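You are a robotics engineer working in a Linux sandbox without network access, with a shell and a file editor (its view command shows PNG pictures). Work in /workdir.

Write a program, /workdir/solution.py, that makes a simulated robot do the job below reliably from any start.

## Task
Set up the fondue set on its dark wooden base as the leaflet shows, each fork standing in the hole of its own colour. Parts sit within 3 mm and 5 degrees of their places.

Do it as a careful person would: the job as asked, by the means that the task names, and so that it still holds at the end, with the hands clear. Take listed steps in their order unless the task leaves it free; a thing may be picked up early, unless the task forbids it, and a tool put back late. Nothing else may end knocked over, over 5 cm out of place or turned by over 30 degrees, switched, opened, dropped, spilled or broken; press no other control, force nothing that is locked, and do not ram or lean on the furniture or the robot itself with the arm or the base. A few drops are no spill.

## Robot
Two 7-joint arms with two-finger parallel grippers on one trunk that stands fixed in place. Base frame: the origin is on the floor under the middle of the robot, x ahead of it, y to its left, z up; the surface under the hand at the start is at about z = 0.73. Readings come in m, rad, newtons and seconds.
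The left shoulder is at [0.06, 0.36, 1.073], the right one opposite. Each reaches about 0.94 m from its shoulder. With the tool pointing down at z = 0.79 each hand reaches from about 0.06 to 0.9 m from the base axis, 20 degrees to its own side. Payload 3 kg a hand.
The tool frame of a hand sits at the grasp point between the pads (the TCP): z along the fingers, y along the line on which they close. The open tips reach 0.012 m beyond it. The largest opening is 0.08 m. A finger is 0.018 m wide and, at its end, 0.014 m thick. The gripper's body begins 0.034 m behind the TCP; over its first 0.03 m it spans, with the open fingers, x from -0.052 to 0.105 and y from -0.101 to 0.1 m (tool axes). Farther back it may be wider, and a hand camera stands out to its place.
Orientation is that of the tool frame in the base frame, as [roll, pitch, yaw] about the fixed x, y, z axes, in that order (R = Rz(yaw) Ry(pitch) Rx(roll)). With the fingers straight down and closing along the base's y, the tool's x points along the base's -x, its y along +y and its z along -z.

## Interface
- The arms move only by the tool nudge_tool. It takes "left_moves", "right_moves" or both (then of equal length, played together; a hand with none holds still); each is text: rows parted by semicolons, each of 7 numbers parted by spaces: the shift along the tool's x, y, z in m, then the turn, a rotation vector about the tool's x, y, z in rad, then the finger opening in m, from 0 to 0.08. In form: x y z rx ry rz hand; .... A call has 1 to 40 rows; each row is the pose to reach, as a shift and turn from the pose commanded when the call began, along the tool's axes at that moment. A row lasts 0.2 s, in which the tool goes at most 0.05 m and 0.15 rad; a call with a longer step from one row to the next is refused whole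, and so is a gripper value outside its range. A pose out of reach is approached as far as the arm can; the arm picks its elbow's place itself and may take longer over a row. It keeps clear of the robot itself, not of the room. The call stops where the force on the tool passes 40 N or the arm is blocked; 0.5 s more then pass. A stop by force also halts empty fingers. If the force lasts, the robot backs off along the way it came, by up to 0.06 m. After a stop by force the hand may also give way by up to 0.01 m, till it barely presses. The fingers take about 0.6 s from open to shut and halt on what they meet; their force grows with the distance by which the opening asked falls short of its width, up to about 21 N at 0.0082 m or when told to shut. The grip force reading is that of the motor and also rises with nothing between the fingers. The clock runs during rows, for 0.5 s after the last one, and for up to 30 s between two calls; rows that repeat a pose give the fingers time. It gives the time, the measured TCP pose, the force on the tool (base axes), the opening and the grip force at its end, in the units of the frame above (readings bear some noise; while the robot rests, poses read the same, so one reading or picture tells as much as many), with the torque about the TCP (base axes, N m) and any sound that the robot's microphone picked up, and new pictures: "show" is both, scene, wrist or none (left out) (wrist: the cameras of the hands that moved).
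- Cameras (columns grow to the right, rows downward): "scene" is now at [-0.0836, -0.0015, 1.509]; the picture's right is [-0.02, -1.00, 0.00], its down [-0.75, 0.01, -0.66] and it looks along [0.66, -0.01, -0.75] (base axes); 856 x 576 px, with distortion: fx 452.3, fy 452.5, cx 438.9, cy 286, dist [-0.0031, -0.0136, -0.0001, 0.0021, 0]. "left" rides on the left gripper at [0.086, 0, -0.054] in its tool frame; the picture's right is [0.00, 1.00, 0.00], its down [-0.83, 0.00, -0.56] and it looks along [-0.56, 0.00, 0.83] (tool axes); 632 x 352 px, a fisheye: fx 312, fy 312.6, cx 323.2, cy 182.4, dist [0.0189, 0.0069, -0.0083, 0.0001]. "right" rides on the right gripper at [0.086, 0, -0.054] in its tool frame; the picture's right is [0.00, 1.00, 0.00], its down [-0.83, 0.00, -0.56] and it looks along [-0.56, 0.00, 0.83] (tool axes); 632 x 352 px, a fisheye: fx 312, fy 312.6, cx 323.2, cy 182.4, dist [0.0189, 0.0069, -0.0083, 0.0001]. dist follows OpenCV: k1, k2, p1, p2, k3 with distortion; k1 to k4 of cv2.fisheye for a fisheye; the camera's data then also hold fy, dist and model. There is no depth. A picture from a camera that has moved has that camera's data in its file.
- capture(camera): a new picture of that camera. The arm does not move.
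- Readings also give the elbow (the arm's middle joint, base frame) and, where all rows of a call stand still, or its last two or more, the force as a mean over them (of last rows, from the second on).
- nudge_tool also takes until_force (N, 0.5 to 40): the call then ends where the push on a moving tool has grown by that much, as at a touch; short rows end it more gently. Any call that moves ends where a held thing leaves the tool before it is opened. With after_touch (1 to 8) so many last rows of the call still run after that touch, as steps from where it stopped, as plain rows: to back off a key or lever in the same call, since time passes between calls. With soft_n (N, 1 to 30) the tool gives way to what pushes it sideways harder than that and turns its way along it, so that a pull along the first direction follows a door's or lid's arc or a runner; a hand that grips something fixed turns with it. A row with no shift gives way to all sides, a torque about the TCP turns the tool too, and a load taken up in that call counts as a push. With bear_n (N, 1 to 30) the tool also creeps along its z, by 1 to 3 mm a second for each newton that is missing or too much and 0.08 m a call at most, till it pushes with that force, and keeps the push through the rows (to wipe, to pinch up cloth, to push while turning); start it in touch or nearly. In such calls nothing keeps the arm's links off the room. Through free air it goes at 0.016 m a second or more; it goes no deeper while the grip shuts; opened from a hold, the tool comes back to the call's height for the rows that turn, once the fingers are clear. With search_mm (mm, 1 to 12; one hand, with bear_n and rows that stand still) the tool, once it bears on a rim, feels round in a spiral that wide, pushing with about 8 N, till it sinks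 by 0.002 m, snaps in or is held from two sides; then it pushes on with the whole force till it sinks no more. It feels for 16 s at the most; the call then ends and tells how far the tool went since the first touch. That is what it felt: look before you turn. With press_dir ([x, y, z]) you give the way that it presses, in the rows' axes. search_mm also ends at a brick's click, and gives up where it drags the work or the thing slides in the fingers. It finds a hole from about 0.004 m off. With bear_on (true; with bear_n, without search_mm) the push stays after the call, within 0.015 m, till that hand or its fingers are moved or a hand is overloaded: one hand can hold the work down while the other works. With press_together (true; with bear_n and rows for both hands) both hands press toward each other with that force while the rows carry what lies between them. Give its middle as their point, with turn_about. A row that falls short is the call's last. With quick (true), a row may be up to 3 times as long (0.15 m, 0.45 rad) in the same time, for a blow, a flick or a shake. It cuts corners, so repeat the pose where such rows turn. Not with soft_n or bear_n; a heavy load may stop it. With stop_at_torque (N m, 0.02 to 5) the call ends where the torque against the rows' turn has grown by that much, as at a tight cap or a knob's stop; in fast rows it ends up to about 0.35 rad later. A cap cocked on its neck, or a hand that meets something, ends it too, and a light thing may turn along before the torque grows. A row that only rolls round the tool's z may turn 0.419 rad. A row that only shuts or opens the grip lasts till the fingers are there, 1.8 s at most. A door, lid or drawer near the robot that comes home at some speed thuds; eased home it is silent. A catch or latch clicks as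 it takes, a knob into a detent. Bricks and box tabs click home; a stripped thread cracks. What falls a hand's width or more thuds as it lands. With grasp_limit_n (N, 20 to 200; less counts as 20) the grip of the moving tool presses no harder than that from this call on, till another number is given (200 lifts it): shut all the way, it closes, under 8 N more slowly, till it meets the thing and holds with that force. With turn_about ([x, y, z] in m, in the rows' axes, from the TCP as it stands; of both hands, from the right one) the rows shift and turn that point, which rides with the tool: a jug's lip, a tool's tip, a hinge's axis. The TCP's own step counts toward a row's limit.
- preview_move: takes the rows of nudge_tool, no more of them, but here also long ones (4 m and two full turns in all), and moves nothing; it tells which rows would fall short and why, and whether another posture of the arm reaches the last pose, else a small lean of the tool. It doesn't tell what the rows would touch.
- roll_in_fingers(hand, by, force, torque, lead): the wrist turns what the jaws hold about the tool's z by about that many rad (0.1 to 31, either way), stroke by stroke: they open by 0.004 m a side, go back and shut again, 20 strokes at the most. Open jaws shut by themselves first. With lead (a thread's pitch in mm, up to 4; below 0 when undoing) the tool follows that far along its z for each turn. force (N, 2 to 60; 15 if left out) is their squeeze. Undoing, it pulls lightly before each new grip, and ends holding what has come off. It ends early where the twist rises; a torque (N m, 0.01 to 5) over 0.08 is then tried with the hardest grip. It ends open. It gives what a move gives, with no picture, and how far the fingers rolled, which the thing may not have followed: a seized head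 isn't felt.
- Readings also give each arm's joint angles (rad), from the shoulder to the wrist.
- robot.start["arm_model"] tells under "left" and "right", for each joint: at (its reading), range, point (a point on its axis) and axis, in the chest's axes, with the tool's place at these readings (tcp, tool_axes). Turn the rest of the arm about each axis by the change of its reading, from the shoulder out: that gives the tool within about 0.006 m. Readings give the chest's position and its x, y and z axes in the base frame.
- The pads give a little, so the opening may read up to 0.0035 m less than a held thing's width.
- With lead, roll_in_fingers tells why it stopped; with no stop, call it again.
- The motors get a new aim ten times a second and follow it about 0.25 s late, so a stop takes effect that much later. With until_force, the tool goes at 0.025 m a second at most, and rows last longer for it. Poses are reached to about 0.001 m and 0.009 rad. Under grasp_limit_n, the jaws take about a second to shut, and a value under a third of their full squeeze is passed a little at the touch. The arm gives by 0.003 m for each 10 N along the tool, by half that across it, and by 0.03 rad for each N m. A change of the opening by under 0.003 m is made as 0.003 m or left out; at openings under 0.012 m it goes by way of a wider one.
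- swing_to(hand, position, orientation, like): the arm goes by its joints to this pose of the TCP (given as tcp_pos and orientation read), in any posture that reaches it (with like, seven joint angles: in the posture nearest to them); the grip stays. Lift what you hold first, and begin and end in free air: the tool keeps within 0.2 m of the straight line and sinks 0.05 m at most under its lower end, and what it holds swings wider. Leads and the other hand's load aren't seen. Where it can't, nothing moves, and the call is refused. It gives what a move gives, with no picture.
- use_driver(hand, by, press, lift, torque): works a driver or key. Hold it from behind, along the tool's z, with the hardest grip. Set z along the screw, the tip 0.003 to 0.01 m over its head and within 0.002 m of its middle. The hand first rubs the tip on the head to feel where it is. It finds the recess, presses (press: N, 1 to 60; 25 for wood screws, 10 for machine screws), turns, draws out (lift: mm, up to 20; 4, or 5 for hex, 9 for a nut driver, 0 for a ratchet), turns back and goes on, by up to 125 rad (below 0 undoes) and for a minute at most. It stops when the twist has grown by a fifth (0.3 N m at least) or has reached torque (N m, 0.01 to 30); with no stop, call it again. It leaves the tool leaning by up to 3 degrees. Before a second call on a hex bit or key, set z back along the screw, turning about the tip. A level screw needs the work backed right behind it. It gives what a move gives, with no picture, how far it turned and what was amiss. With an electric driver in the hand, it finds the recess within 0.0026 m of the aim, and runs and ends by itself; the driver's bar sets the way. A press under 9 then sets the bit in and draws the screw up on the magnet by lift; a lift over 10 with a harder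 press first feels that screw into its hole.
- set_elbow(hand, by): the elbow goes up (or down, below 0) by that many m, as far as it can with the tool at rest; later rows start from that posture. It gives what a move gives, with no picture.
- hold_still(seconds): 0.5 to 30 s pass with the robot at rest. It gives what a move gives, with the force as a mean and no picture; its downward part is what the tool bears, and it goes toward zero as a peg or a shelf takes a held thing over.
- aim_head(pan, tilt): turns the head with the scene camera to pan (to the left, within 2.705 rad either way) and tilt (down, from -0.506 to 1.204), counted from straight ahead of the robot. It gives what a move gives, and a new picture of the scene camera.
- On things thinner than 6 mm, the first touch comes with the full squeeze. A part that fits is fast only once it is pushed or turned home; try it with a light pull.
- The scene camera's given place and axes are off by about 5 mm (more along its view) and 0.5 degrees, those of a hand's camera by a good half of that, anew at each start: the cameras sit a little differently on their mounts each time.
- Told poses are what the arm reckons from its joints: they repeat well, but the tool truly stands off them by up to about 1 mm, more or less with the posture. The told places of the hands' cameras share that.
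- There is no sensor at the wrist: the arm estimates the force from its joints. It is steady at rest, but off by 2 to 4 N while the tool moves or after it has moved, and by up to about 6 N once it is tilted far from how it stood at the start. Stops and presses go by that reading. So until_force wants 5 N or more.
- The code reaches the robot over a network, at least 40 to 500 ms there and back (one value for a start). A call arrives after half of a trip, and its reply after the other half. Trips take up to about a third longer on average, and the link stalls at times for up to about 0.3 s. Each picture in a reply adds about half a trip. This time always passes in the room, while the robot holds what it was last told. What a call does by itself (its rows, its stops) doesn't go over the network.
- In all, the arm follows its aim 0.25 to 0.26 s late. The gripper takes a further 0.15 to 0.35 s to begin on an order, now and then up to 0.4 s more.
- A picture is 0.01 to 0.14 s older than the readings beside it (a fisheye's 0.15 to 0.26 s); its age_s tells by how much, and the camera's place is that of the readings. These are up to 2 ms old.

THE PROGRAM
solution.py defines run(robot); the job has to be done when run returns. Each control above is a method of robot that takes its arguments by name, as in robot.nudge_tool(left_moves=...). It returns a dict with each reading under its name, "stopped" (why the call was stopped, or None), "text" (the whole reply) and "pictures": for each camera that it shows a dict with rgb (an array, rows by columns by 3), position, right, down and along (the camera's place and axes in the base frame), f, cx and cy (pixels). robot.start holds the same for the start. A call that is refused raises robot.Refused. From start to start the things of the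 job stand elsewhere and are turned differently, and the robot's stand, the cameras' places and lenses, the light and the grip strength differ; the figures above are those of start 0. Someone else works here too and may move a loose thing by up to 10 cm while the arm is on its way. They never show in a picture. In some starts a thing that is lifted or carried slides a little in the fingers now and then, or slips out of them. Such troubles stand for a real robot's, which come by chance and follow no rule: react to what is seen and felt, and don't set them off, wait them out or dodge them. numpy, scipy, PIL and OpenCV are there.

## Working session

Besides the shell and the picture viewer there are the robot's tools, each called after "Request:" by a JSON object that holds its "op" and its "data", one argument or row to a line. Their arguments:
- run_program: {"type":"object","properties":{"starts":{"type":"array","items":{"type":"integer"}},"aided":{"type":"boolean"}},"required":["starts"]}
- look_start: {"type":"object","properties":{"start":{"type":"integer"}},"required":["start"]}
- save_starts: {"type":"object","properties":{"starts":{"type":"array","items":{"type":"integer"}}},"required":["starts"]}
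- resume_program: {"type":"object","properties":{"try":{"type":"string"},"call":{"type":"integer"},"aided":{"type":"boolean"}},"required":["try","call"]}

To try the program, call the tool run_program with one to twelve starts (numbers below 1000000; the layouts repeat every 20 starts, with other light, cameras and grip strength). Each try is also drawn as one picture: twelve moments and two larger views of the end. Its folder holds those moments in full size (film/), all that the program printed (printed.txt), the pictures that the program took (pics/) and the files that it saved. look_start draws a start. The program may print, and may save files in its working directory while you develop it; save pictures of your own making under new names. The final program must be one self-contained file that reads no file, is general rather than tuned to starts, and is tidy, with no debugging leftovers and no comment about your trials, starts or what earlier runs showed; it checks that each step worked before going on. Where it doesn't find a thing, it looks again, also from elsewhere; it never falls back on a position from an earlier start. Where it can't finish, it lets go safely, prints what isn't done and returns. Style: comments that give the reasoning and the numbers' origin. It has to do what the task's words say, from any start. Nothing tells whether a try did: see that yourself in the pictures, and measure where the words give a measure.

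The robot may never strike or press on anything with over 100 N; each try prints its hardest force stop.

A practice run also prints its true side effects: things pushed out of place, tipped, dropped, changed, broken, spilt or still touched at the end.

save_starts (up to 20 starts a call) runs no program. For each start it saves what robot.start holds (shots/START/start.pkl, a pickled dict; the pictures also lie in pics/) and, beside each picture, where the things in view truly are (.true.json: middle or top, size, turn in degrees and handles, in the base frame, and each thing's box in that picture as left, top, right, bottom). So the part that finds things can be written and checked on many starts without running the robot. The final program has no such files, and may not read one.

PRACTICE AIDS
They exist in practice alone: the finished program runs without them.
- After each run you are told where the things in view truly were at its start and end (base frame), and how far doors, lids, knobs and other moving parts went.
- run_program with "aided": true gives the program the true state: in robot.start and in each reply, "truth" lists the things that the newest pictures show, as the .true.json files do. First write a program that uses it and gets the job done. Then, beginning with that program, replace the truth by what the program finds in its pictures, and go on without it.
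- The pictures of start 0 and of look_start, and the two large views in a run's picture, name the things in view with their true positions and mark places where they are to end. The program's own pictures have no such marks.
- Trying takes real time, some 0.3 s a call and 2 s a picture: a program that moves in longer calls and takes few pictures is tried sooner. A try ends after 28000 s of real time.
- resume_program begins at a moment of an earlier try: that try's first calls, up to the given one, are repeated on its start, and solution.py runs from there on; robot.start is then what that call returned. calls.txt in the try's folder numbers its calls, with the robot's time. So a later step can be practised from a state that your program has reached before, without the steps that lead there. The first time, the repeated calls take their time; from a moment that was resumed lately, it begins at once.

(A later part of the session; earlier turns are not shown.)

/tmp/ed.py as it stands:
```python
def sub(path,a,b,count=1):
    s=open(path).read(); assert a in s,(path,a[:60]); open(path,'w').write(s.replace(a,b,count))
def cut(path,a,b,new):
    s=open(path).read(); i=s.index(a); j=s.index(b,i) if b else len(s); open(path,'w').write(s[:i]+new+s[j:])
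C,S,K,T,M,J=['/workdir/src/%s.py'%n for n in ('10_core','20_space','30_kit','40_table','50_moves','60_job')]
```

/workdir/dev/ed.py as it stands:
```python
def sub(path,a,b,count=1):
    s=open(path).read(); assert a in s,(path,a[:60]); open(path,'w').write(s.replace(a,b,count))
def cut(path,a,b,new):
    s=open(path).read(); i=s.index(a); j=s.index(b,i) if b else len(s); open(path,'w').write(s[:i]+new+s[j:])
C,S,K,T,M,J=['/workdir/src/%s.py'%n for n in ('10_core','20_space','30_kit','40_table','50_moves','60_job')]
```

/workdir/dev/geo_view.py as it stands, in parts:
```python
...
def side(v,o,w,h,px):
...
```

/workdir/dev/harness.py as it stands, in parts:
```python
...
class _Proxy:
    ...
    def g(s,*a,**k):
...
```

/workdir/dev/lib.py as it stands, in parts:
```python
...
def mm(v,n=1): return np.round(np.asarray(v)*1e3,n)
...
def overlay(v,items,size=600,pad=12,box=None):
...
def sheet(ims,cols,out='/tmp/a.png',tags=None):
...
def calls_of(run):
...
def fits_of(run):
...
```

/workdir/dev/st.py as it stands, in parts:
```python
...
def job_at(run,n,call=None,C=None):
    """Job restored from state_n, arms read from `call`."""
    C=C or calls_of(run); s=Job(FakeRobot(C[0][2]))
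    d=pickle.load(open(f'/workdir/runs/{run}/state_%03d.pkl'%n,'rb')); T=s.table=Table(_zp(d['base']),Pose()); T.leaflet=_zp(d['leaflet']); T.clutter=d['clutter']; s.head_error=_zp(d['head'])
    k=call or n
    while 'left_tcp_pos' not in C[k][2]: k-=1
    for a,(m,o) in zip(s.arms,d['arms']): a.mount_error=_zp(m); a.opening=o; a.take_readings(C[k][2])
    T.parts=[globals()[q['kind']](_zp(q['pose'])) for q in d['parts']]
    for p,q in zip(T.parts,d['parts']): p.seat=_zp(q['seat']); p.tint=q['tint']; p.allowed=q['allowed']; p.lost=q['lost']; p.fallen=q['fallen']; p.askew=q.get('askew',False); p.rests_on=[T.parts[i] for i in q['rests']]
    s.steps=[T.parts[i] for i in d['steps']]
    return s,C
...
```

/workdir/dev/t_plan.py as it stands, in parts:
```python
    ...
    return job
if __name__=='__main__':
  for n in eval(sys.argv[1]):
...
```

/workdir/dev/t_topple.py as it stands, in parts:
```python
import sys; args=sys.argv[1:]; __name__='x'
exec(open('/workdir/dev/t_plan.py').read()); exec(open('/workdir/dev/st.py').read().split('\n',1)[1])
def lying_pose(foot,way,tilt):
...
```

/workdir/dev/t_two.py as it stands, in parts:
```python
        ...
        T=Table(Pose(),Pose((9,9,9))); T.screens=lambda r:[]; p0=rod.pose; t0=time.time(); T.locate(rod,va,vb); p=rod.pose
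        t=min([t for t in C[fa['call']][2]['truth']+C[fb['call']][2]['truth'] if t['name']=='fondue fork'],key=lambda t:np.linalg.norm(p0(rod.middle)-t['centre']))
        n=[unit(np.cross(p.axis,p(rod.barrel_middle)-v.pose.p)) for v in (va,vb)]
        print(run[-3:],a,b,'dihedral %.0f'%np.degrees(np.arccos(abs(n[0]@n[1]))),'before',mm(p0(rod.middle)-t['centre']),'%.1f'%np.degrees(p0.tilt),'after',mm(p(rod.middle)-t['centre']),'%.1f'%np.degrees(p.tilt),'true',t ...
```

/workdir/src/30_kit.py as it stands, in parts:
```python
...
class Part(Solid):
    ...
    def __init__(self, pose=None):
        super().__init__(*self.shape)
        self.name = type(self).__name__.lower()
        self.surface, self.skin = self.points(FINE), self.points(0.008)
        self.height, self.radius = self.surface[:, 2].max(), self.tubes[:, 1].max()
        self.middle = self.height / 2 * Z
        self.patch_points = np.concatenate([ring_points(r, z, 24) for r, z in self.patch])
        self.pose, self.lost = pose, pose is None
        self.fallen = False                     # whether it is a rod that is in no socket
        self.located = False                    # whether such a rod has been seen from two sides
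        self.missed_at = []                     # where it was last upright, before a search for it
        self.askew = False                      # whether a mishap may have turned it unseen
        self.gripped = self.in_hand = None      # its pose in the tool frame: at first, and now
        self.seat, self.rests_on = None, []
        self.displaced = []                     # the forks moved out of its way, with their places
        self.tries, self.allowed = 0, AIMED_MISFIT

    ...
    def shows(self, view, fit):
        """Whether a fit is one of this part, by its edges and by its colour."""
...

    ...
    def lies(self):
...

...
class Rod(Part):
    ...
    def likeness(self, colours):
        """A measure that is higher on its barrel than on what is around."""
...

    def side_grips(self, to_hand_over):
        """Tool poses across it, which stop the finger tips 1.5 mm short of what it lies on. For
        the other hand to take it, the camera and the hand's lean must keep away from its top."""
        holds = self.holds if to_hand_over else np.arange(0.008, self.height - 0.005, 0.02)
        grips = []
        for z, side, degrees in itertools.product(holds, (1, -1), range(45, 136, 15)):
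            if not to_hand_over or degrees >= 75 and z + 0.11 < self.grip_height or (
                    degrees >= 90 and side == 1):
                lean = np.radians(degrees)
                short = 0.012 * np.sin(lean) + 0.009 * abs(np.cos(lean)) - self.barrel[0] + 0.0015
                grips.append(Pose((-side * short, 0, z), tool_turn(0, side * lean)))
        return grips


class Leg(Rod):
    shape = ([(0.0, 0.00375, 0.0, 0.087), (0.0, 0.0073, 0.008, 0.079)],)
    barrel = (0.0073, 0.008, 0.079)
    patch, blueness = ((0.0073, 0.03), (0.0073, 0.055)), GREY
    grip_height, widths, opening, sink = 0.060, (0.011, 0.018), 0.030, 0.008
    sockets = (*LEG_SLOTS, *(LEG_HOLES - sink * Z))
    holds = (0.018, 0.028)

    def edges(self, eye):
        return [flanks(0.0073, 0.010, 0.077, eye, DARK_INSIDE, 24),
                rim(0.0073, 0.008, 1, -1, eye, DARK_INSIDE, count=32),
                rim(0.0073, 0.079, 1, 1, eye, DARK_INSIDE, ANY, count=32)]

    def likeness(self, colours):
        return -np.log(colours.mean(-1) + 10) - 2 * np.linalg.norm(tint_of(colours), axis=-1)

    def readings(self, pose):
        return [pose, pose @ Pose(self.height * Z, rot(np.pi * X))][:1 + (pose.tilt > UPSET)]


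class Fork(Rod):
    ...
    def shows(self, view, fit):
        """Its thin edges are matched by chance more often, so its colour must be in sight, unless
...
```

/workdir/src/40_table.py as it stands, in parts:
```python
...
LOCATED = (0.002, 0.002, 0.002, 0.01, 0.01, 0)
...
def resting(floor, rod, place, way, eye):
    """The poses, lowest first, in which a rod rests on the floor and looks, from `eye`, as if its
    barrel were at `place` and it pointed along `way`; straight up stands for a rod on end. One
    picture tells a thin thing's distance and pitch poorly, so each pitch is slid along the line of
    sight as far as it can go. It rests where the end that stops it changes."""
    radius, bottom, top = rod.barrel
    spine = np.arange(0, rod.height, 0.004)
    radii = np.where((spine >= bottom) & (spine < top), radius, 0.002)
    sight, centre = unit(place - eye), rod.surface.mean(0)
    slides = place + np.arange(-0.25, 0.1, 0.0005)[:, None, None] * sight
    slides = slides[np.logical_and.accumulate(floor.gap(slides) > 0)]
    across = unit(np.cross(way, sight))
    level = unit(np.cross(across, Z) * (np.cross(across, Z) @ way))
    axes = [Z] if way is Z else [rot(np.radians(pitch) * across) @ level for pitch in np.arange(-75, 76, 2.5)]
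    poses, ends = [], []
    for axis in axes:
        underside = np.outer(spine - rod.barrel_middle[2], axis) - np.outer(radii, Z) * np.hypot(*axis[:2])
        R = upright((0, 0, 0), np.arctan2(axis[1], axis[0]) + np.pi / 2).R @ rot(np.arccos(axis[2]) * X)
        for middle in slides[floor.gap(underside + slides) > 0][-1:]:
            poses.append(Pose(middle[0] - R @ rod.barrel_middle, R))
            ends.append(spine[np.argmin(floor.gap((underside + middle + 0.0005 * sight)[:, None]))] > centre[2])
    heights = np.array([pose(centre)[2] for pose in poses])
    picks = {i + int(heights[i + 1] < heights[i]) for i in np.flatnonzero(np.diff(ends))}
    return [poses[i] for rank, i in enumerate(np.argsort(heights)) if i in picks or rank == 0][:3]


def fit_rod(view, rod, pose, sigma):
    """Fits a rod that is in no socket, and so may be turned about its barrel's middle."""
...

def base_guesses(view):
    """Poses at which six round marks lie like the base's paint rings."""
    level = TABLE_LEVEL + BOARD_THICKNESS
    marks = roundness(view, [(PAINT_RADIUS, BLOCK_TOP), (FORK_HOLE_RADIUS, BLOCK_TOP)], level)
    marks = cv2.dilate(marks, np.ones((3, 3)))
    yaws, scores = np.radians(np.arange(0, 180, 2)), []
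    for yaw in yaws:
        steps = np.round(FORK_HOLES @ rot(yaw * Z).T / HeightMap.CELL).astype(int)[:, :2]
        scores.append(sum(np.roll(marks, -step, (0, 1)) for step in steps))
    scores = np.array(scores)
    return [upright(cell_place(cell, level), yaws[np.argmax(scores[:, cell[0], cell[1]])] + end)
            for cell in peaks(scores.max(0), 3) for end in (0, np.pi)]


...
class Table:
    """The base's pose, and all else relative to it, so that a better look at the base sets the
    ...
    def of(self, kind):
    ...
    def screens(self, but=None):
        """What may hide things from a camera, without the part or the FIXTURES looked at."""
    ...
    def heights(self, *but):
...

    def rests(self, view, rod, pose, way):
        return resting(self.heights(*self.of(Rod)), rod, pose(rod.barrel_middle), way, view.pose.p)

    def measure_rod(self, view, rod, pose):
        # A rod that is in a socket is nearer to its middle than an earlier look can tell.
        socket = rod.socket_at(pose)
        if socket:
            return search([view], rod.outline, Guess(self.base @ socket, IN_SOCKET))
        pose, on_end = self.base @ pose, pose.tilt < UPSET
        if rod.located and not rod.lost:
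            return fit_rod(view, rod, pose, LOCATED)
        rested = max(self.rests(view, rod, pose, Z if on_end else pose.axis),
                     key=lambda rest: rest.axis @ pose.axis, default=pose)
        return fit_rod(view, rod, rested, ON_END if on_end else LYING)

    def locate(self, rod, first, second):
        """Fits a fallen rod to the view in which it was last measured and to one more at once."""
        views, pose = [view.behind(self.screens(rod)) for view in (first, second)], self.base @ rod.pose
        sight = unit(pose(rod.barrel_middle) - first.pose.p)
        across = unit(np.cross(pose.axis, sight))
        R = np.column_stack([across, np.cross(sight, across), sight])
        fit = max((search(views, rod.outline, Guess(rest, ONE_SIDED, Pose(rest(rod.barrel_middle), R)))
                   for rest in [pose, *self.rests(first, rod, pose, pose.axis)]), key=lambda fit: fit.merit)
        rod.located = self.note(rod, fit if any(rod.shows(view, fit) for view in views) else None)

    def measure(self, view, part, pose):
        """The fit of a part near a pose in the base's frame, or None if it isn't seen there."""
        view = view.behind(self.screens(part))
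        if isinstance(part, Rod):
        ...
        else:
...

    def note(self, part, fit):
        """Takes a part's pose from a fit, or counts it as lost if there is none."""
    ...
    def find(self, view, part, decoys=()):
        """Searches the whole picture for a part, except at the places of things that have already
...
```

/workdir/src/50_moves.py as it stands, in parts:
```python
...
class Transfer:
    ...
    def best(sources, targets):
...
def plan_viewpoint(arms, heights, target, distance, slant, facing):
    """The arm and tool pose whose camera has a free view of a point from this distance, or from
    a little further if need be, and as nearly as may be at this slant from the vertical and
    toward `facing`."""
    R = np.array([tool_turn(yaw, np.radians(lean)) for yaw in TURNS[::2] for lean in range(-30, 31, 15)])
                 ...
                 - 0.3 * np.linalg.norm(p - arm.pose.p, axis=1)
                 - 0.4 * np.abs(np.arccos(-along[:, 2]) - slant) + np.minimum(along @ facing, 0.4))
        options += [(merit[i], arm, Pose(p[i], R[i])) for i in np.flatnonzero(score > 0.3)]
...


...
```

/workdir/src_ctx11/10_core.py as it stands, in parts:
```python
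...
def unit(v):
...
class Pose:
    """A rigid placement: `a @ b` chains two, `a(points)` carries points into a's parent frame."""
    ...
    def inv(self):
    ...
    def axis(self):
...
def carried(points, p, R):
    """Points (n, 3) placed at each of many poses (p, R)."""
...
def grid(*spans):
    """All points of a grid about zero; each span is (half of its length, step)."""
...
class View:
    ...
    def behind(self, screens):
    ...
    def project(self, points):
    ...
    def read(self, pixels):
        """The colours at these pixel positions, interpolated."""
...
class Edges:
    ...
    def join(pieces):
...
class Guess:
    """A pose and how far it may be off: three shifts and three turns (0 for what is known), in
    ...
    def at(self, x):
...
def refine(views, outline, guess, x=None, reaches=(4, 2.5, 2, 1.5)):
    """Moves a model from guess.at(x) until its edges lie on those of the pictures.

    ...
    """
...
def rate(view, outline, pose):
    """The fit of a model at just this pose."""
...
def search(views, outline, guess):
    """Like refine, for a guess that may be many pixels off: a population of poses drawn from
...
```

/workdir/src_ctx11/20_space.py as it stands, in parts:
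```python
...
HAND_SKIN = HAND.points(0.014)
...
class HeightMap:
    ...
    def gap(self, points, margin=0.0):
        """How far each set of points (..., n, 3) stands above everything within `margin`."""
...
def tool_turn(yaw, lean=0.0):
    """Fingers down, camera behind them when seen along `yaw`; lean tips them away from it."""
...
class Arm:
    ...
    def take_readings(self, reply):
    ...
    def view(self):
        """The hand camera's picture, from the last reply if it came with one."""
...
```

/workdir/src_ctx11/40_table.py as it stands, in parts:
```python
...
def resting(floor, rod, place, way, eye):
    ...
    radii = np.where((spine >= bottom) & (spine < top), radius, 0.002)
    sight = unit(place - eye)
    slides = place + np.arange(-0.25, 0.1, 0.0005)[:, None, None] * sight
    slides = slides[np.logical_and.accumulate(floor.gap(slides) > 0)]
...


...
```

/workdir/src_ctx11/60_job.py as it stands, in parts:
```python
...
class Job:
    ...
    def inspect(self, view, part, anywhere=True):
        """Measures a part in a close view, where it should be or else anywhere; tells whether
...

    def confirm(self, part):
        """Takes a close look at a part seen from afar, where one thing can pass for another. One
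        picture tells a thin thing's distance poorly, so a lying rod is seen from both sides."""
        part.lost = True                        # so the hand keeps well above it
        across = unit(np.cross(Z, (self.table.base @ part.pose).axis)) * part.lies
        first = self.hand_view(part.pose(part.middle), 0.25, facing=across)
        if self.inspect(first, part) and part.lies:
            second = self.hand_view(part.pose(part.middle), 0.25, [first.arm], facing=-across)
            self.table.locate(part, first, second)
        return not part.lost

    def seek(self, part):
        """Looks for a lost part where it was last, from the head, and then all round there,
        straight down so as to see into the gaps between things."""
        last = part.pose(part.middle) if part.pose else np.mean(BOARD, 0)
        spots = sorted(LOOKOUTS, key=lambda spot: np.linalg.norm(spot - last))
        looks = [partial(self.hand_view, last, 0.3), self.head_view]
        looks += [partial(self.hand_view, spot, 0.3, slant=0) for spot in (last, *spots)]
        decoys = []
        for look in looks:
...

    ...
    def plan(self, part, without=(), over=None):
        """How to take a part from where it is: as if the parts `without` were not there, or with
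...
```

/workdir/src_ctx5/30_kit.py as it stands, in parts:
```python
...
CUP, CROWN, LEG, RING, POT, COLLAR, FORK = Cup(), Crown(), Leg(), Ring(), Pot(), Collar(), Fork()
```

```bash
cd /workdir && ls runs/ runs/021_start105 | tr '\n' ' ' | cut -c1-1500; cat > dev/t_find.py <<'EOF'
# t_find.py RUN [calls] : runs Table.find on every hand view of a run in which a fork lies fallen
import sys; exec(open('/workdir/dev/st.py').read())
run=sys.argv[1]; C=calls_of(run); F=fits_of(run); states=sorted(int(n[-7:-4]) for n in glob.glob(f'/workdir/runs/{run}/state_*.pkl'))
only=eval(sys.argv[2]) if len(sys.argv)>2 else None
def setup(call):
    n=max(s for s in states if s<=call); job,_=job_at(run,n,call,C); T=job.table
    f=[f for f in F if f['name']=='fork' and f['call']>=n and f.get('tint') is not None and not f['held']]
    f=min(f,key=lambda f:abs(f['call']-call)); fork=min(T.of(Fork),key=lambda k:np.linalg.norm(k.tint-f['tint']))
    return job,T,fork
def hand_view(job,call):
    for a in job.arms:
        if a.side in C[call][2]['pictures']: a.take_readings(C[call][2]); return a.view()
if __name__=='__main__':
  for call,c in enumerate(C):
    if only and call not in only or not c[2]['pictures'] or 'left_tcp_pos' not in c[2] or 'scene' in c[2]['pictures'] or call<states[0]: continue
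    job,T,fork=setup(call); v=hand_view(job,call)
    if v.arm.width<.012: continue
    fallen=[t for t in c[2].get('truth',[]) if t['name']=='fondue fork' and t['tilt']>10]
    if not fallen and not only: continue
    fork.pose=None; fork.lost=fork.askew=True; t0=time.time(); ok=T.find(v,fork); s='%d %s %.0fs'%(call,ok,time.time()-t0)
    if ok:
        p=T.base@fork.pose; s+=' sup %.2f tilt %.0f'%(rate(v.behind(T.screens(fork)),fork.outline,p).support,np.degrees(p.tilt))
        if fallen: t=min(fallen,key=lambda t:np.linalg.norm(p(fork.middle)-t['centre'])); s+=' err %s true tilt %.0f'%(mm(p(fork.middle)-t['centre'],0),t['tilt'])
    else: s+=' '+' '.join('[d %.2f tilt %.0f]'%(np.linalg.norm(v.pose.p-t['centre']),t['tilt']) for t in fallen)
    print(s,flush=True)
EOF
timeout 550 python dev/t_find.py 021_start105 "range(40,150)" | paste - - | column -t -s$'\t'
```

```text
runs/: 002_start1 003_start4 004_start24 005_start24 006_start0 007_start0 009_start0 010_start0 010_start8 011_start1 011_start2 011_start3 011_start8 012_start4 013_start3 014_start1 014_start19 014_start4 014_start8 015_start0 016_start1 016_start19 016_start4 017_start19 018_start106 018_start110 018_start112 019_start115 019_start116 020_start105 021_start105  runs/021_start105: calls.txt calls_00.pkl calls_01.pkl calls_02.pkl calls_03.pkl calls_04.pkl calls_05.pkl calls_06.pkl calls_07.pkl calls_08.pkl calls_09.pkl film film.png fits.pkl log.txt pics printed.txt solution.py state_000.pkl state_010.pkl state_034.pkl state_052.pkl state_062.pkl state_100.pkl state_151.pkl state_162.pkl state_176.pkl state_189.pkl state_219.pkl state_231.pkl state_264.pkl state_305.pkl state_322.pkl state_332.pkl state_337.pkl state_338.pkl state_339.pkl state_340.pkl state_341.pkl state_342.pkl state_361.pkl state_394.pkl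 state_429.pkl state_448.pkl state_481.pkl state_510.pkl state_527.pkl bash: column: command not found
```

```bash
cd /workdir && timeout 550 python dev/t_find.py 021_start105 "range(58,150)" | paste - - 
```

```text
61 True 8s sup 0.92 tilt 26 err [-0. -1. -1.] true tilt 28	62 True 15s sup 1.00 tilt 0 err [ 152. -192.   18.] true tilt 28
63 True 7s sup 0.70 tilt 42 err [ 32.  26. -10.] true tilt 28	64 True 8s sup 0.58 tilt 81 err [-93. -35. -66.] true tilt 28
65 True 17s sup 0.67 tilt 33 err [22. 18. -3.] true tilt 28	69 True 7s sup 0.69 tilt 33 err [19. 10.  2.] true tilt 28
70 True 8s sup 0.59 tilt 81 err [-92. -35. -66.] true tilt 28	72 True 5s sup 0.88 tilt 27 err [-1. -2. -7.] true tilt 28
73 True 13s sup 0.80 tilt 23 err [-0.  0. -5.] true tilt 28	75 True 7s sup 0.81 tilt 90 err [ -7. -59. -80.] true tilt 28
76 True 7s sup 0.85 tilt 43 err [31. 20. -7.] true tilt 28	77 False 8s [d 0.25 tilt 28]
78 True 14s sup 0.47 tilt 48 err [ 115. -154.    2.] true tilt 28	83 False 5s [d 0.39 tilt 28]
84 True 9s sup 0.97 tilt 20 err [ 9. -3. -7.] true tilt 28	86 True 13s sup 0.52 tilt 66 err [ 47.  63. -33.] true tilt 28
87 False 6s [d 0.37 tilt 28]	88 False 8s [d 0.38 tilt 28]
90 False 10s [d 0.48 tilt 28]	92 True 24s sup 0.46 tilt 93 err [  93. -213.  -39.] true tilt 28
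94 False 7s [d 0.53 tilt 28]	95 False 7s [d 0.54 tilt 28]
97 False 14s [d 0.59 tilt 28]	98 True 10s sup 0.63 tilt 91 err [ 425. -914.  -92.] true tilt 28
99 True 16s sup 0.56 tilt 94 err [-120. -218.  -85.] true tilt 28	100 True 10s sup 1.00 tilt 0 err [ 151. -192.   18.] true tilt 28
101 True 17s sup 0.46 tilt 90 err [-234.  259.  -92.] true tilt 28	104 False 10s [d 0.51 tilt 28]
105 True 5s sup 0.94 tilt 28 err [ 0. -1. -5.] true tilt 28	107 True 6s sup 0.70 tilt 42 err [ 32.  27. -10.] true tilt 28
108 True 8s sup 0.65 tilt 81 err [-93. -34. -66.] true tilt 28	110 True 10s sup 0.74 tilt 23 err [  1.   1. -10.] true tilt 28
112 True 7s sup 0.95 tilt 25 err [-0. -1. -5.] true tilt 28	113 True 7s sup 0.87 tilt 41 err [28. 18. -5.] true tilt 28
114 True 8s sup 0.54 tilt 144 err [27. 21. -6.] true tilt 28	118 True 8s sup 0.89 tilt 27 err [-0. -1.  0.] true tilt 28
119 True 6s sup 0.99 tilt 26 err [-2.  0.  1.] true tilt 28	121 True 5s sup 0.63 tilt 43 err [32. 23. -7.] true tilt 28
122 True 9s sup 0.62 tilt 81 err [-94. -34. -67.] true tilt 28	126 False 11s [d 0.49 tilt 28]
127 True 9s sup 0.96 tilt 27 err [-1. -1. -0.] true tilt 28	128 True 23s sup 0.94 tilt 23 err [-1.  2. -6.] true tilt 28
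130 True 7s sup 0.86 tilt 26 err [-1. -1. -2.] true tilt 28	133 True 19s sup 0.48 tilt 50 err [ 112. -153.   -1.] true tilt 28
137 False 4s [d 0.39 tilt 28]	138 False 6s [d 0.28 tilt 28]
139 True 8s sup 0.45 tilt 88 err [-69. 244. -75.] true tilt 28	141 True 17s sup 0.50 tilt 90 err [  53. -757.  -92.] true tilt 28
142 True 15s sup 0.46 tilt 91 err [-108. -271.  -84.] true tilt 28	144 True 8s sup 0.62 tilt 105 err [-65.  96. -58.] true tilt 28
145 False 6s [d 0.53 tilt 28]	146 False 8s [d 0.54 tilt 28]
148 True 14s sup 0.47 tilt 107 err [  22. -207.  -32.] true tilt 28	149 True 10s sup 0.67 tilt 91 err [ 425. -914.  -92.] true tilt 28
```

```bash
cd /workdir && sed -i 's/fork.pose=None; fork.lost=fork.askew=True/fork.pose=Pose((0,.5,0)); fork.lost=fork.askew=fork.fallen=True/' dev/t_find.py && cat > /tmp/t1.py <<'EOF'
import sys; sys.argv=['x','021_start105']; __name__='x'; exec(open('/workdir/dev/t_find.py').read())
ims=[];tags=[]
true=Pose(*F[64]['pose'])
for call in (61,63,64,65,75,76):
    job,T,fork=setup(call); v=hand_view(job,call); vb=v.behind(T.screens(fork))
    f=fit_rod(vb,fork,true,LOCATED); fork.askew=True
    P=v.project(f.pose(np.array([[0,0,0],[0,0,.194]]))); c=P.mean(0); h=max(np.abs(P-c).max()+25,90)
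    ims.append(overlay(vb,[(fork.outline,f.pose)],400,box=[int(c[0]-h),int(c[1]-h),int(c[0]+h),int(c[1]+h)])); tags.append('%d %.2f'%(call,f.support))
    fl=T.heights(*T.of(Rod)); R=resting(fl,fork,true(fork.barrel_middle),true.axis,v.pose.p)
    print(call,'view angle %.0f'%np.degrees(np.arccos(unit(v.pose.p-true(fork.barrel_middle))@true.axis)),[(round(np.degrees(r.tilt)),mm(r(fork.middle)-true(fork.middle),0).tolist()) for r in R])
sheet(ims,3,tags=tags); print(mm((T.base.inv()@true).p),mm((T.base.inv()@true)(.194*Z)))
EOF
python /tmp/t1.py
```

```text
61 view angle 41 [(27, [0.0, -0.0, 0.0])]
63 view angle 41 [(70, [33.0, 50.0, -42.0]), (63, [33.0, 49.0, -41.0]), (31, [10.0, 9.0, -4.0])]
64 view angle 34 [(72, [7.0, 39.0, -52.0])]
65 view angle 27 [(151, [103.0, 37.0, 40.0])]
75 view angle 49 [(90, [-12.0, -57.0, -84.0]), (64, [-4.0, -39.0, -42.0]), (29, [0.0, -4.0, -2.0])]
76 view angle 46 [(65, [36.0, 47.0, -41.0]), (63, [36.0, 47.0, -40.0]), (34, [13.0, 12.0, -6.0])]
[ 94.  136.6   2.7] [ 35.   74.4 176.7]
```

View /tmp/a.png

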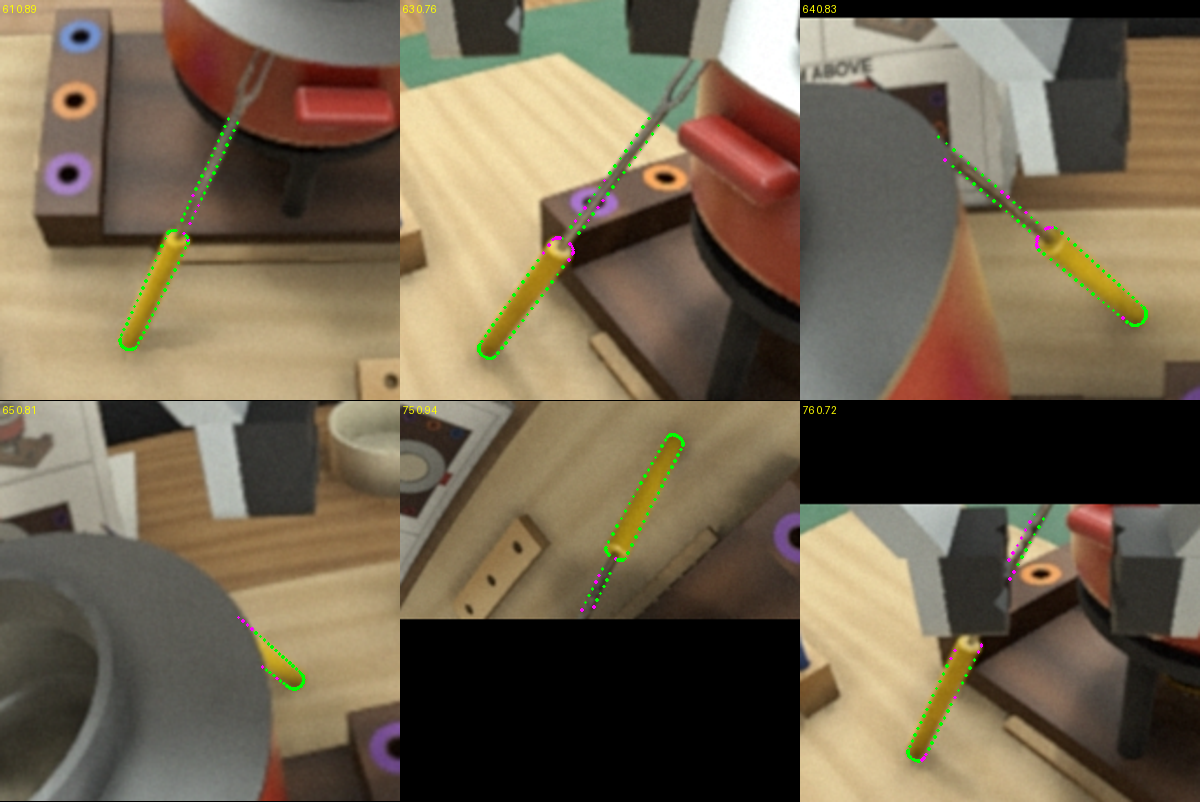

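```bash
cd /workdir && cat > /tmp/t2.py <<'EOF'
import sys; a=sys.argv[1:]; sys.argv=['x','021_start105']; __name__='x'; exec(open('/workdir/dev/t_find.py').read())
true=Pose(*F[64]['pose'])
for A,B in eval(a[0]):
    job,T,fork=setup(A); va=hand_view(job,A); vb=hand_view(job,B)
    fork.pose=Pose((0,.5,0)); fork.lost=fork.askew=fork.fallen=True
    if not T.find(va,fork): print(A,'not found'); continue
    p0=fork.pose; s='%d%s %d%s first tilt %.0f err %.0f |'%(A,va.arm.side[0],B,vb.arm.side[0],np.degrees(p0.tilt),1e3*np.linalg.norm((T.base@p0)(fork.middle)-true(fork.middle)))
    for ONE_SIDED in ((0.0015,0.003,0.015,0.2,0.02,0.02),(0.0015,0.005,0.03,0.4,0.02,0.02)):
        fork.pose=p0; fork.lost=False; T.locate(fork,va,vb); p=T.base@fork.pose
        s+=' %s tilt %.0f err %.0f sup %s |'%(fork.located,np.degrees(p.tilt),1e3*np.linalg.norm(p(fork.middle)-true(fork.middle)),['%.2f'%rate(v.behind(T.screens(fork)),fork.outline,p).support for v in (va,vb)])
    print(s,flush=True)
EOF
(python /tmp/t2.py "[(63,64),(64,63),(69,70),(107,108),(121,122),(76,77),(75,76)]" > /tmp/o1 &  python /tmp/t2.py "[(113,114),(61,63),(72,73),(65,69),(86,84),(110,112),(118,119),(127,128)]" > /tmp/o2; wait); cat /tmp/o1 /tmp/o2
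```

```text
63r 64r first tilt 43 err 44 | True tilt 29 err 15 sup ['0.28', '0.88'] | False tilt 42 err 44 sup ['0.70', '0.04'] |
64r 63r first tilt 81 err 118 | False tilt 81 err 118 sup ['0.58', '0.04'] | True tilt 28 err 10 sup ['0.64', '0.54'] |
69r 70r first tilt 33 err 24 | False tilt 33 err 24 sup ['0.69', '0.08'] | False tilt 33 err 24 sup ['0.69', '0.08'] |
107r 108r first tilt 42 err 45 | False tilt 42 err 45 sup ['0.70', '0.02'] | False tilt 42 err 45 sup ['0.70', '0.02'] |
121r 122r first tilt 43 err 42 | False tilt 43 err 42 sup ['0.63', '0.06'] | False tilt 43 err 42 sup ['0.63', '0.06'] |
76r 77r first tilt 43 err 39 | True tilt 39 err 42 sup ['0.89', '0.31'] | True tilt 39 err 42 sup ['0.87', '0.29'] |
75r 76r first tilt 90 err 101 | True tilt 27 err 5 sup ['0.96', '0.63'] | True tilt 27 err 5 sup ['0.96', '0.67'] |
113r 114r first tilt 41 err 36 | True tilt 39 err 42 sup ['0.83', '0.29'] | True tilt 34 err 36 sup ['0.78', '0.44'] |
61r 63r first tilt 26 err 3 | True tilt 27 err 4 sup ['0.84', '0.76'] | True tilt 27 err 4 sup ['0.88', '0.68'] |
72r 73r first tilt 27 err 8 | True tilt 27 err 3 sup ['0.89', '0.86'] | True tilt 27 err 3 sup ['0.90', '0.86'] |
65r 69r first tilt 33 err 30 | True tilt 33 err 30 sup ['0.52', '0.67'] | True tilt 35 err 34 sup ['0.52', '0.63'] |
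86 not found
110r 112r first tilt 23 err 12 | True tilt 27 err 4 sup ['0.86', '0.85'] | True tilt 27 err 4 sup ['0.87', '0.86'] |
118l 119l first tilt 27 err 2 | True tilt 28 err 4 sup ['0.85', '0.76'] | True tilt 28 err 4 sup ['0.84', '0.76'] |
127l 128l first tilt 27 err 2 | True tilt 27 err 2 sup ['0.95', '0.95'] | True tilt 27 err 2 sup ['0.95', '0.95'] |
```

```bash
cd /workdir && sed -n '/^def carried/,/^def ring_points/p;/    def read/,/^class Edges/p;/^class Fit/,/^class Guess/p' src/10_core.py && cat > /tmp/e2.py <<'EOF'
exec(open('/workdir/dev/ed.py').read())
cut(T,'    def locate(self','    def measure(self, view','''    def locate(self, rod, first, second):
        """Fits a fallen rod to the view in which it was last measured and to one more at once."""
        views, pose = [view.behind(self.screens(rod)) for view in (first, second)], self.base @ rod.pose
        fit = max((search(views, rod.outline, one_sided(rod, start, first.pose.p))
                   for start in (pose, triangulate(views, rod, pose))), key=lambda fit: fit.merit)
        seen = [rate(view, rod.outline, fit.pose).support > 0.45 for view in views]
        rod.located = self.note(rod, fit if all(seen) and rod.shows(views[0], fit) else None)

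''')
sub(T,'''def base_guesses(view):''','''def one_sided(rod, pose, eye):
    """The guess at a rod's pose that is left by one picture, taken from `eye`."""
    sight = unit(pose(rod.barrel_middle) - eye)
    across = unit(np.cross(pose.axis, sight))
    return Guess(pose, ONE_SIDED,
                 Pose(pose(rod.barrel_middle), np.column_stack([across, np.cross(sight, across), sight])))


def triangulate(views, rod, pose):
    """The first view tells the plane through its camera in which a rod lies. Of all shifts and
    turns in that plane, this is the one at which every view shows the barrel's colour best."""
    guess = one_sided(rod, pose, views[0].pose.p)
    x = grid((0, 1), (0.015, 0.003), (0.1, 0.004), (1.2, 0.04), (0, 1), (0, 1)).reshape(-1, 6)
    spine = guess.relative(np.linspace(*rod.barrel[1:], 12)[:, None] * Z)
    points = guess.frame(carried(spine, x[:, :3], Rotation.from_rotvec(x[:, 3:]).as_matrix()))
    scores = sum(rod.likeness(view.read(view.project(points))).mean(-1) for view in views)
    return guess.at(x[np.argmax(scores)])


def base_guesses(view):''')
sub(T,'''    def rests(self, view, rod, pose, way):
        return resting(self.heights(*self.of(Rod)), rod, pose(rod.barrel_middle), way, view.pose.p)

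''','')
cut(T,'''        rested = max(self.rests''','''        return fit_rod(view, rod, rested''','''        rests = resting(self.heights(*self.of(Rod)), rod, pose(rod.barrel_middle),
                        Z if on_end else pose.axis, view.pose.p)
        rested = max(rests, key=lambda rest: rest.axis @ pose.axis, default=pose)
''')
EOF
python /tmp/e2.py; sed -i 's/for ONE_SIDED in (.*/for ONE_SIDED in ((0.0015,0.003,0.015,0.2,0.02,0.02),(0.0015,0.003,0.005,0.08,0.02,0.02)):/' /tmp/t2.py
(python /tmp/t2.py "[(63,64),(64,63),(69,70),(107,108),(121,122),(76,77),(75,76)]" > /tmp/o1 2>&1 &  python /tmp/t2.py "[(113,114),(61,63),(72,73),(65,69),(110,112),(118,119),(127,128)]" > /tmp/o2 2>&1; wait); cat /tmp/o1 /tmp/o2
```

```text
def carried(points, p, R):
    """Points (n, 3) placed at each of many poses (p, R)."""
    turned = np.matmul(points.astype(np.float32), np.swapaxes(R, -1, -2).astype(np.float32))
    return turned + p[..., None, :].astype(np.float32)


def grid(*spans):
    """All points of a grid about zero; each span is (half of its length, step)."""
    ticks = [np.arange(-round(half / step), round(half / step) + 1) * step for half, step in spans]
    return np.stack(np.meshgrid(*ticks, indexing="ij"), -1)


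def ring_points(radius, z, count, at=(0, 0)):
    def read(self, pixels):
        """The colours at these pixel positions, interpolated."""
        flat = np.asarray(pixels, np.float32).reshape(-1, 2)
        padded = np.zeros(((len(flat) // 1024 + 1) * 1024, 2), np.float32)
        padded[:len(flat)] = flat
        out = cv2.remap(self.smooth, padded.reshape(-1, 1024, 2), None, cv2.INTER_LINEAR,
                        borderMode=cv2.BORDER_REPLICATE)
        return out.reshape(-1, 3)[:len(flat)].reshape(np.shape(pixels)[:-1] + (3,))

    def frames(self, pixels):
        """Which pixels lie in the picture; a fisheye's corners are black from 1.1 f on."""
        size = np.array(self.rgb.shape[1::-1])
        inside = np.all((pixels > 3) & (pixels < size - 4), -1)
        if self.fisheye:
            inside &= np.linalg.norm(pixels - self.centre, axis=-1) < 1.1 * self.focal[0]
        return inside

    def sees(self, points):
        seen = self.frames(self.project(points))
        for pose, solid in self.screens:
            inverse = pose.inv()
            seen[seen] = ~solid.hides(inverse(points[seen]), inverse(self.pose.p))
        return seen

    def colours(self, points):
        """The colours of those points that are in sight."""
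        return self.read(self.project(points[self.sees(points)]))


def tint_of(colours):
    """How colours depart from grey, whatever their brightness; the 10 added keep grain out."""
    logs = np.log(colours + 10)
    return logs - logs.mean(-1, keepdims=True)


# An edge's contrast is the colour weighting that rises from its inner side to its outer side.
# One whose weights sum to zero is a hue: then any step counts, provided that the tint rises so.
ANY = np.zeros(3)
DARK_INSIDE = np.ones(3) / np.sqrt(3)
BRIGHT_INSIDE = -DARK_INSIDE


class Edges:
class Fit:
    """A fitted pose, the share of its visible edges that were found in place (support), the
    share that was visible, and a merit that also counts against straying from the guess."""

    def __init__(self, pose, support, in_view, oddness):
        self.pose, self.support, self.in_view = pose, support, in_view
        self.merit = support * min(in_view / 0.3, 1) - 0.004 * oddness


class Guess:
63r 64r first tilt 43 err 44 | False tilt 42 err 44 sup ['0.70', '0.04'] | False tilt 42 err 44 sup ['0.70', '0.04'] |
64r 63r first tilt 81 err 118 | True tilt 28 err 6 sup ['0.73', '0.49'] | True tilt 28 err 7 sup ['0.74', '0.47'] |
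69r 70r first tilt 33 err 24 | False tilt 33 err 24 sup ['0.69', '0.08'] | False tilt 33 err 24 sup ['0.69', '0.08'] |
107r 108r first tilt 42 err 45 | False tilt 42 err 45 sup ['0.70', '0.02'] | False tilt 42 err 45 sup ['0.70', '0.02'] |
121r 122r first tilt 43 err 42 | False tilt 43 err 42 sup ['0.63', '0.06'] | False tilt 43 err 42 sup ['0.63', '0.06'] |
76r 77r first tilt 43 err 39 | False tilt 43 err 39 sup ['0.85', '0.19'] | False tilt 43 err 39 sup ['0.85', '0.19'] |
75r 76r first tilt 90 err 101 | True tilt 27 err 5 sup ['0.97', '0.71'] | True tilt 27 err 5 sup ['0.97', '0.69'] |
113r 114r first tilt 41 err 36 | False tilt 41 err 36 sup ['0.87', '0.10'] | False tilt 41 err 36 sup ['0.87', '0.10'] |
61r 63r first tilt 26 err 3 | True tilt 27 err 4 sup ['0.88', '0.68'] | True tilt 27 err 4 sup ['0.89', '0.68'] |
72r 73r first tilt 27 err 8 | True tilt 27 err 3 sup ['0.90', '0.86'] | True tilt 27 err 3 sup ['0.90', '0.88'] |
65r 69r first tilt 33 err 30 | False tilt 33 err 30 sup ['0.67', '0.16'] | True tilt 32 err 31 sup ['0.46', '0.79'] |
110r 112r first tilt 23 err 12 | True tilt 27 err 4 sup ['0.87', '0.85'] | True tilt 27 err 5 sup ['0.86', '0.89'] |
118l 119l first tilt 27 err 2 | True tilt 28 err 4 sup ['0.85', '0.76'] | True tilt 28 err 4 sup ['0.85', '0.75'] |
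127l 128l first tilt 27 err 2 | True tilt 27 err 2 sup ['0.95', '0.95'] | True tilt 27 err 2 sup ['0.95', '0.95'] |
```

```bash
cd /workdir && cat > /tmp/t3.py <<'EOF'
import sys; a=sys.argv[1:]; sys.argv=['x','021_start105']; __name__='x'; exec(open('/workdir/dev/t_find.py').read())
true=Pose(*F[64]['pose']); ims=[]
for A,B in [(63,64),(76,77),(113,114)]:
    job,T,fork=setup(A); va=hand_view(job,A); vb=hand_view(job,B)
    fork.pose=Pose((0,.5,0)); fork.lost=fork.askew=fork.fallen=True; T.find(va,fork); p0=T.base@fork.pose
    views=[v.behind(T.screens(fork)) for v in (va,vb)]; q=triangulate(views,fork,p0)
    n=[unit(np.cross(true.axis,true(fork.barrel_middle)-v.pose.p)) for v in views]
    f=search(views,fork.outline,one_sided(fork,q,va.pose.p)); g=search(views,fork.outline,one_sided(fork,true,va.pose.p))
    print(A,B,'dihedral %.0f'%np.degrees(np.arccos(abs(n[0]@n[1]))),'tri tilt %.0f'%np.degrees(q.tilt),mm(q(fork.barrel_middle)-true(fork.barrel_middle)),'fit %.2f %.2f'%(f.support,f.merit),'from true %.2f %.2f'%(g.support,g.merit),'off plane',[mm(n[0]@(p0(z*Z)-true(z*Z))) for z in (0,.088,.19)])
    for v in views:
        P=v.project(true(np.array([[0,0,0],[0,0,.194]]))); c=P.mean(0); h=90
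        ims.append(overlay(v,[(fork.outline,q),(fork.outline,p0)],330,box=[int(c[0]-h),int(c[1]-h),int(c[0]+h),int(c[1]+h)]))
sheet(ims[::2]+ims[1::2],3)
EOF
python /tmp/t3.py
```

```text
63 64 dihedral 3 tri tilt 27 [-0.4 -1.3 -2.1] fit 0.62 0.62 from true 0.62 0.61 off plane [np.float64(-0.6), np.float64(-4.3), np.float64(-8.6)]
76 77 dihedral 4 tri tilt 37 [ 0.3  0.1 -4.9] fit 0.49 0.45 from true 0.59 0.58 off plane [np.float64(-1.3), np.float64(-4.3), np.float64(-7.9)]
113 114 dihedral 4 tri tilt 31 [ 4.8  4.9 -7.9] fit 0.48 0.48 from true 0.52 0.52 off plane [np.float64(-1.0), np.float64(-4.2), np.float64(-7.9)]
```

```bash
cd /workdir && cat > /tmp/e3.py <<'EOF'
exec(open('/workdir/dev/ed.py').read())
cut(T,'    def locate(self','    def measure(self, view','''    def locate(self, rod, first, second):
        """Fits a fallen rod to the view in which it was last measured and to one more at once;
        tells whether both bear the fit out."""
        views, pose = [view.behind(self.screens(rod)) for view in (first, second)], self.base @ rod.pose
        fit = max((search(views, rod.outline, one_sided(rod, start, first.pose.p))
                   for start in (pose, triangulate(views, rod, pose))), key=lambda fit: fit.merit)
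        self.note(rod, fit)
        rod.located = rod.shows(views[0], fit) and all(
            rate(view, rod.outline, fit.pose).support > 0.45 for view in views)
        rod.lost = not rod.located
        return rod.located

''')
cut(J,'    def confirm(self','    def seek(self','''    def confirm(self, part):
        """Takes a close look at a part seen from afar, where one thing can pass for another. One
        picture tells a thin thing's distance poorly, so a lying rod is seen from two sides."""
        def look(arms, other_sight):
            pose = self.table.base @ part.pose
            across = unit(np.cross(pose.axis, other_sight)) * part.lies
            return self.hand_view(part.pose(part.centre), 0.25, arms, facing=across)

        part.lost = True                        # so the hand keeps well above it
        for _ in range(3):
            first = look(self.arms, Z)
            if not (self.inspect(first, part) and part.lies):
                break
            second = look([first.arm], self.table.base(part.pose(part.centre)) - first.pose.p)
            if self.table.locate(part, first, second):
                break
        return not part.lost

''')
sub(M,'''+ np.minimum(along @ facing, 0.4))''','''+ 0.7 * np.minimum(np.abs(along @ facing), 0.6))''')
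sub(M,'''at this slant from the vertical and
    toward `facing`."""''','''at this slant from the vertical and
    along `facing`, either way."""''')
sub(K,'''        self.middle = self.height / 2 * Z
''','''        self.middle, self.centre = self.height / 2 * Z, self.surface[:, 2].mean() * Z
''')
sub(T,'''    sight, centre = unit(place - eye), rod.surface.mean(0)
''','''    sight = unit(place - eye)
''')
sub(T,'''            ends.append(spine[np.argmin(floor.gap((underside + middle + 0.0005 * sight)[:, None]))] > centre[2])
    heights = np.array([pose(centre)[2] for pose in poses])''','''            gaps = floor.gap((underside + middle + 0.0005 * sight)[:, None])
            ends.append(spine[np.argmin(gaps)] > rod.centre[2])
    heights = np.array([pose(rod.centre)[2] for pose in poses])''')
# side grips must keep the rod out of the hand
cut(K,'    def side_grips(self','class Leg(','''    def side_grips(self, to_hand_over):
        """Tool poses across it, which stop the finger tips 1.5 mm short of what it lies on. For
        the other hand to take it, the camera and the hand's lean must keep away from its top."""
        holds = self.holds if to_hand_over else np.arange(0.008, self.height - 0.005, 0.02)
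        grips, body = [], KDTree(self.surface)
        for z, side, degrees in itertools.product(holds, (1, -1), range(45, 136, 15)):
            if not to_hand_over or degrees >= 75 and z + 0.11 < self.grip_height or (
                    degrees >= 90 and side == 1):
                lean = np.radians(degrees)
                short = 0.012 * np.sin(lean) + 0.009 * abs(np.cos(lean)) - self.barrel[0] + 0.0015
                grips.append(Pose((-side * short, 0, z), tool_turn(0, side * lean)))
        return [grip for grip in grips if body.query(grip(HAND_SKIN))[0].min() > 0.008]


''')
EOF
python /tmp/e3.py; cat > /tmp/t4.py <<'EOF'
import sys; a=sys.argv[1:]; sys.argv=['x','021_start105']; __name__='x'; exec(open('/workdir/dev/t_find.py').read())
true=Pose(*F[64]['pose']); job,T,fork=setup(63); print(fork.centre, LEG.centre)
for h in (True,False):
  for r in (FORK,LEG):
    G=r.side_grips(h); print(r.name,h,len(G),sorted({(round(np.degrees(np.arccos(-g.axis[2]))),int(np.sign(-g.p[0]))) for g in G}))
for g in FORK.side_grips(False):
    d=round(np.degrees(np.arccos(-g.axis[2])))
    if d<=60: print(d,int(np.sign(-g.p[0])),mm(g.p[2],0),end='; ')
fork.pose=T.base.inv()@true; fork.lost=False; fork.askew=fork.fallen=fork.located=True
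t0=time.time(); pl=job.plan(fork); print('\n',pl.score,pl.merit,pl.sideways,pl.to_hand_over,mm((pl.source.inv()@pl.tool).p),np.degrees(np.arccos(-(pl.source.inv()@pl.tool).axis[2])),np.degrees(np.arccos(-pl.tool.axis[2])),time.time()-t0)
EOF
python /tmp/t4.py
```

```text
[0.         0.         0.08644687] [0.     0.     0.0435]
fork True 46 [(75, -1), (75, 1), (90, -1), (90, 1), (105, -1), (105, 1), (120, -1), (120, 1), (135, -1), (135, 1)]
leg True 8 [(90, 1), (105, 1), (120, 1), (135, 1)]
fork False 105 [(45, -1), (45, 1), (60, -1), (60, 1), (75, -1), (75, 1), (90, -1), (90, 1), (105, -1), (105, 1), (120, -1), (120, 1), (135, -1), (135, 1)]
leg False 53 [(45, -1), (45, 1), (60, -1), (60, 1), (75, -1), (75, 1), (90, -1), (90, 1), (105, -1), (105, 1), (120, -1), (120, 1), (135, -1), (135, 1)]
60 1 8.0; 60 1 28.0; 60 1 48.0; 60 1 68.0; 60 1 88.0; 60 1 108.0; 45 -1 108.0; 60 -1 108.0; 60 1 128.0; 45 -1 128.0; 60 -1 128.0; 45 1 148.0; 60 1 148.0; 45 -1 148.0; 60 -1 148.0; 45 1 168.0; 60 1 168.0; 45 -1 168.0; 60 -1 168.0; 45 1 188.0; 60 1 188.0; 45 -1 188.0; 60 -1 188.0; 
 1.0 0.11624899612866435 True False [ -0.   10.2 148. ] 75.00000000000004 48.80511988036485 5.353573799133301
```

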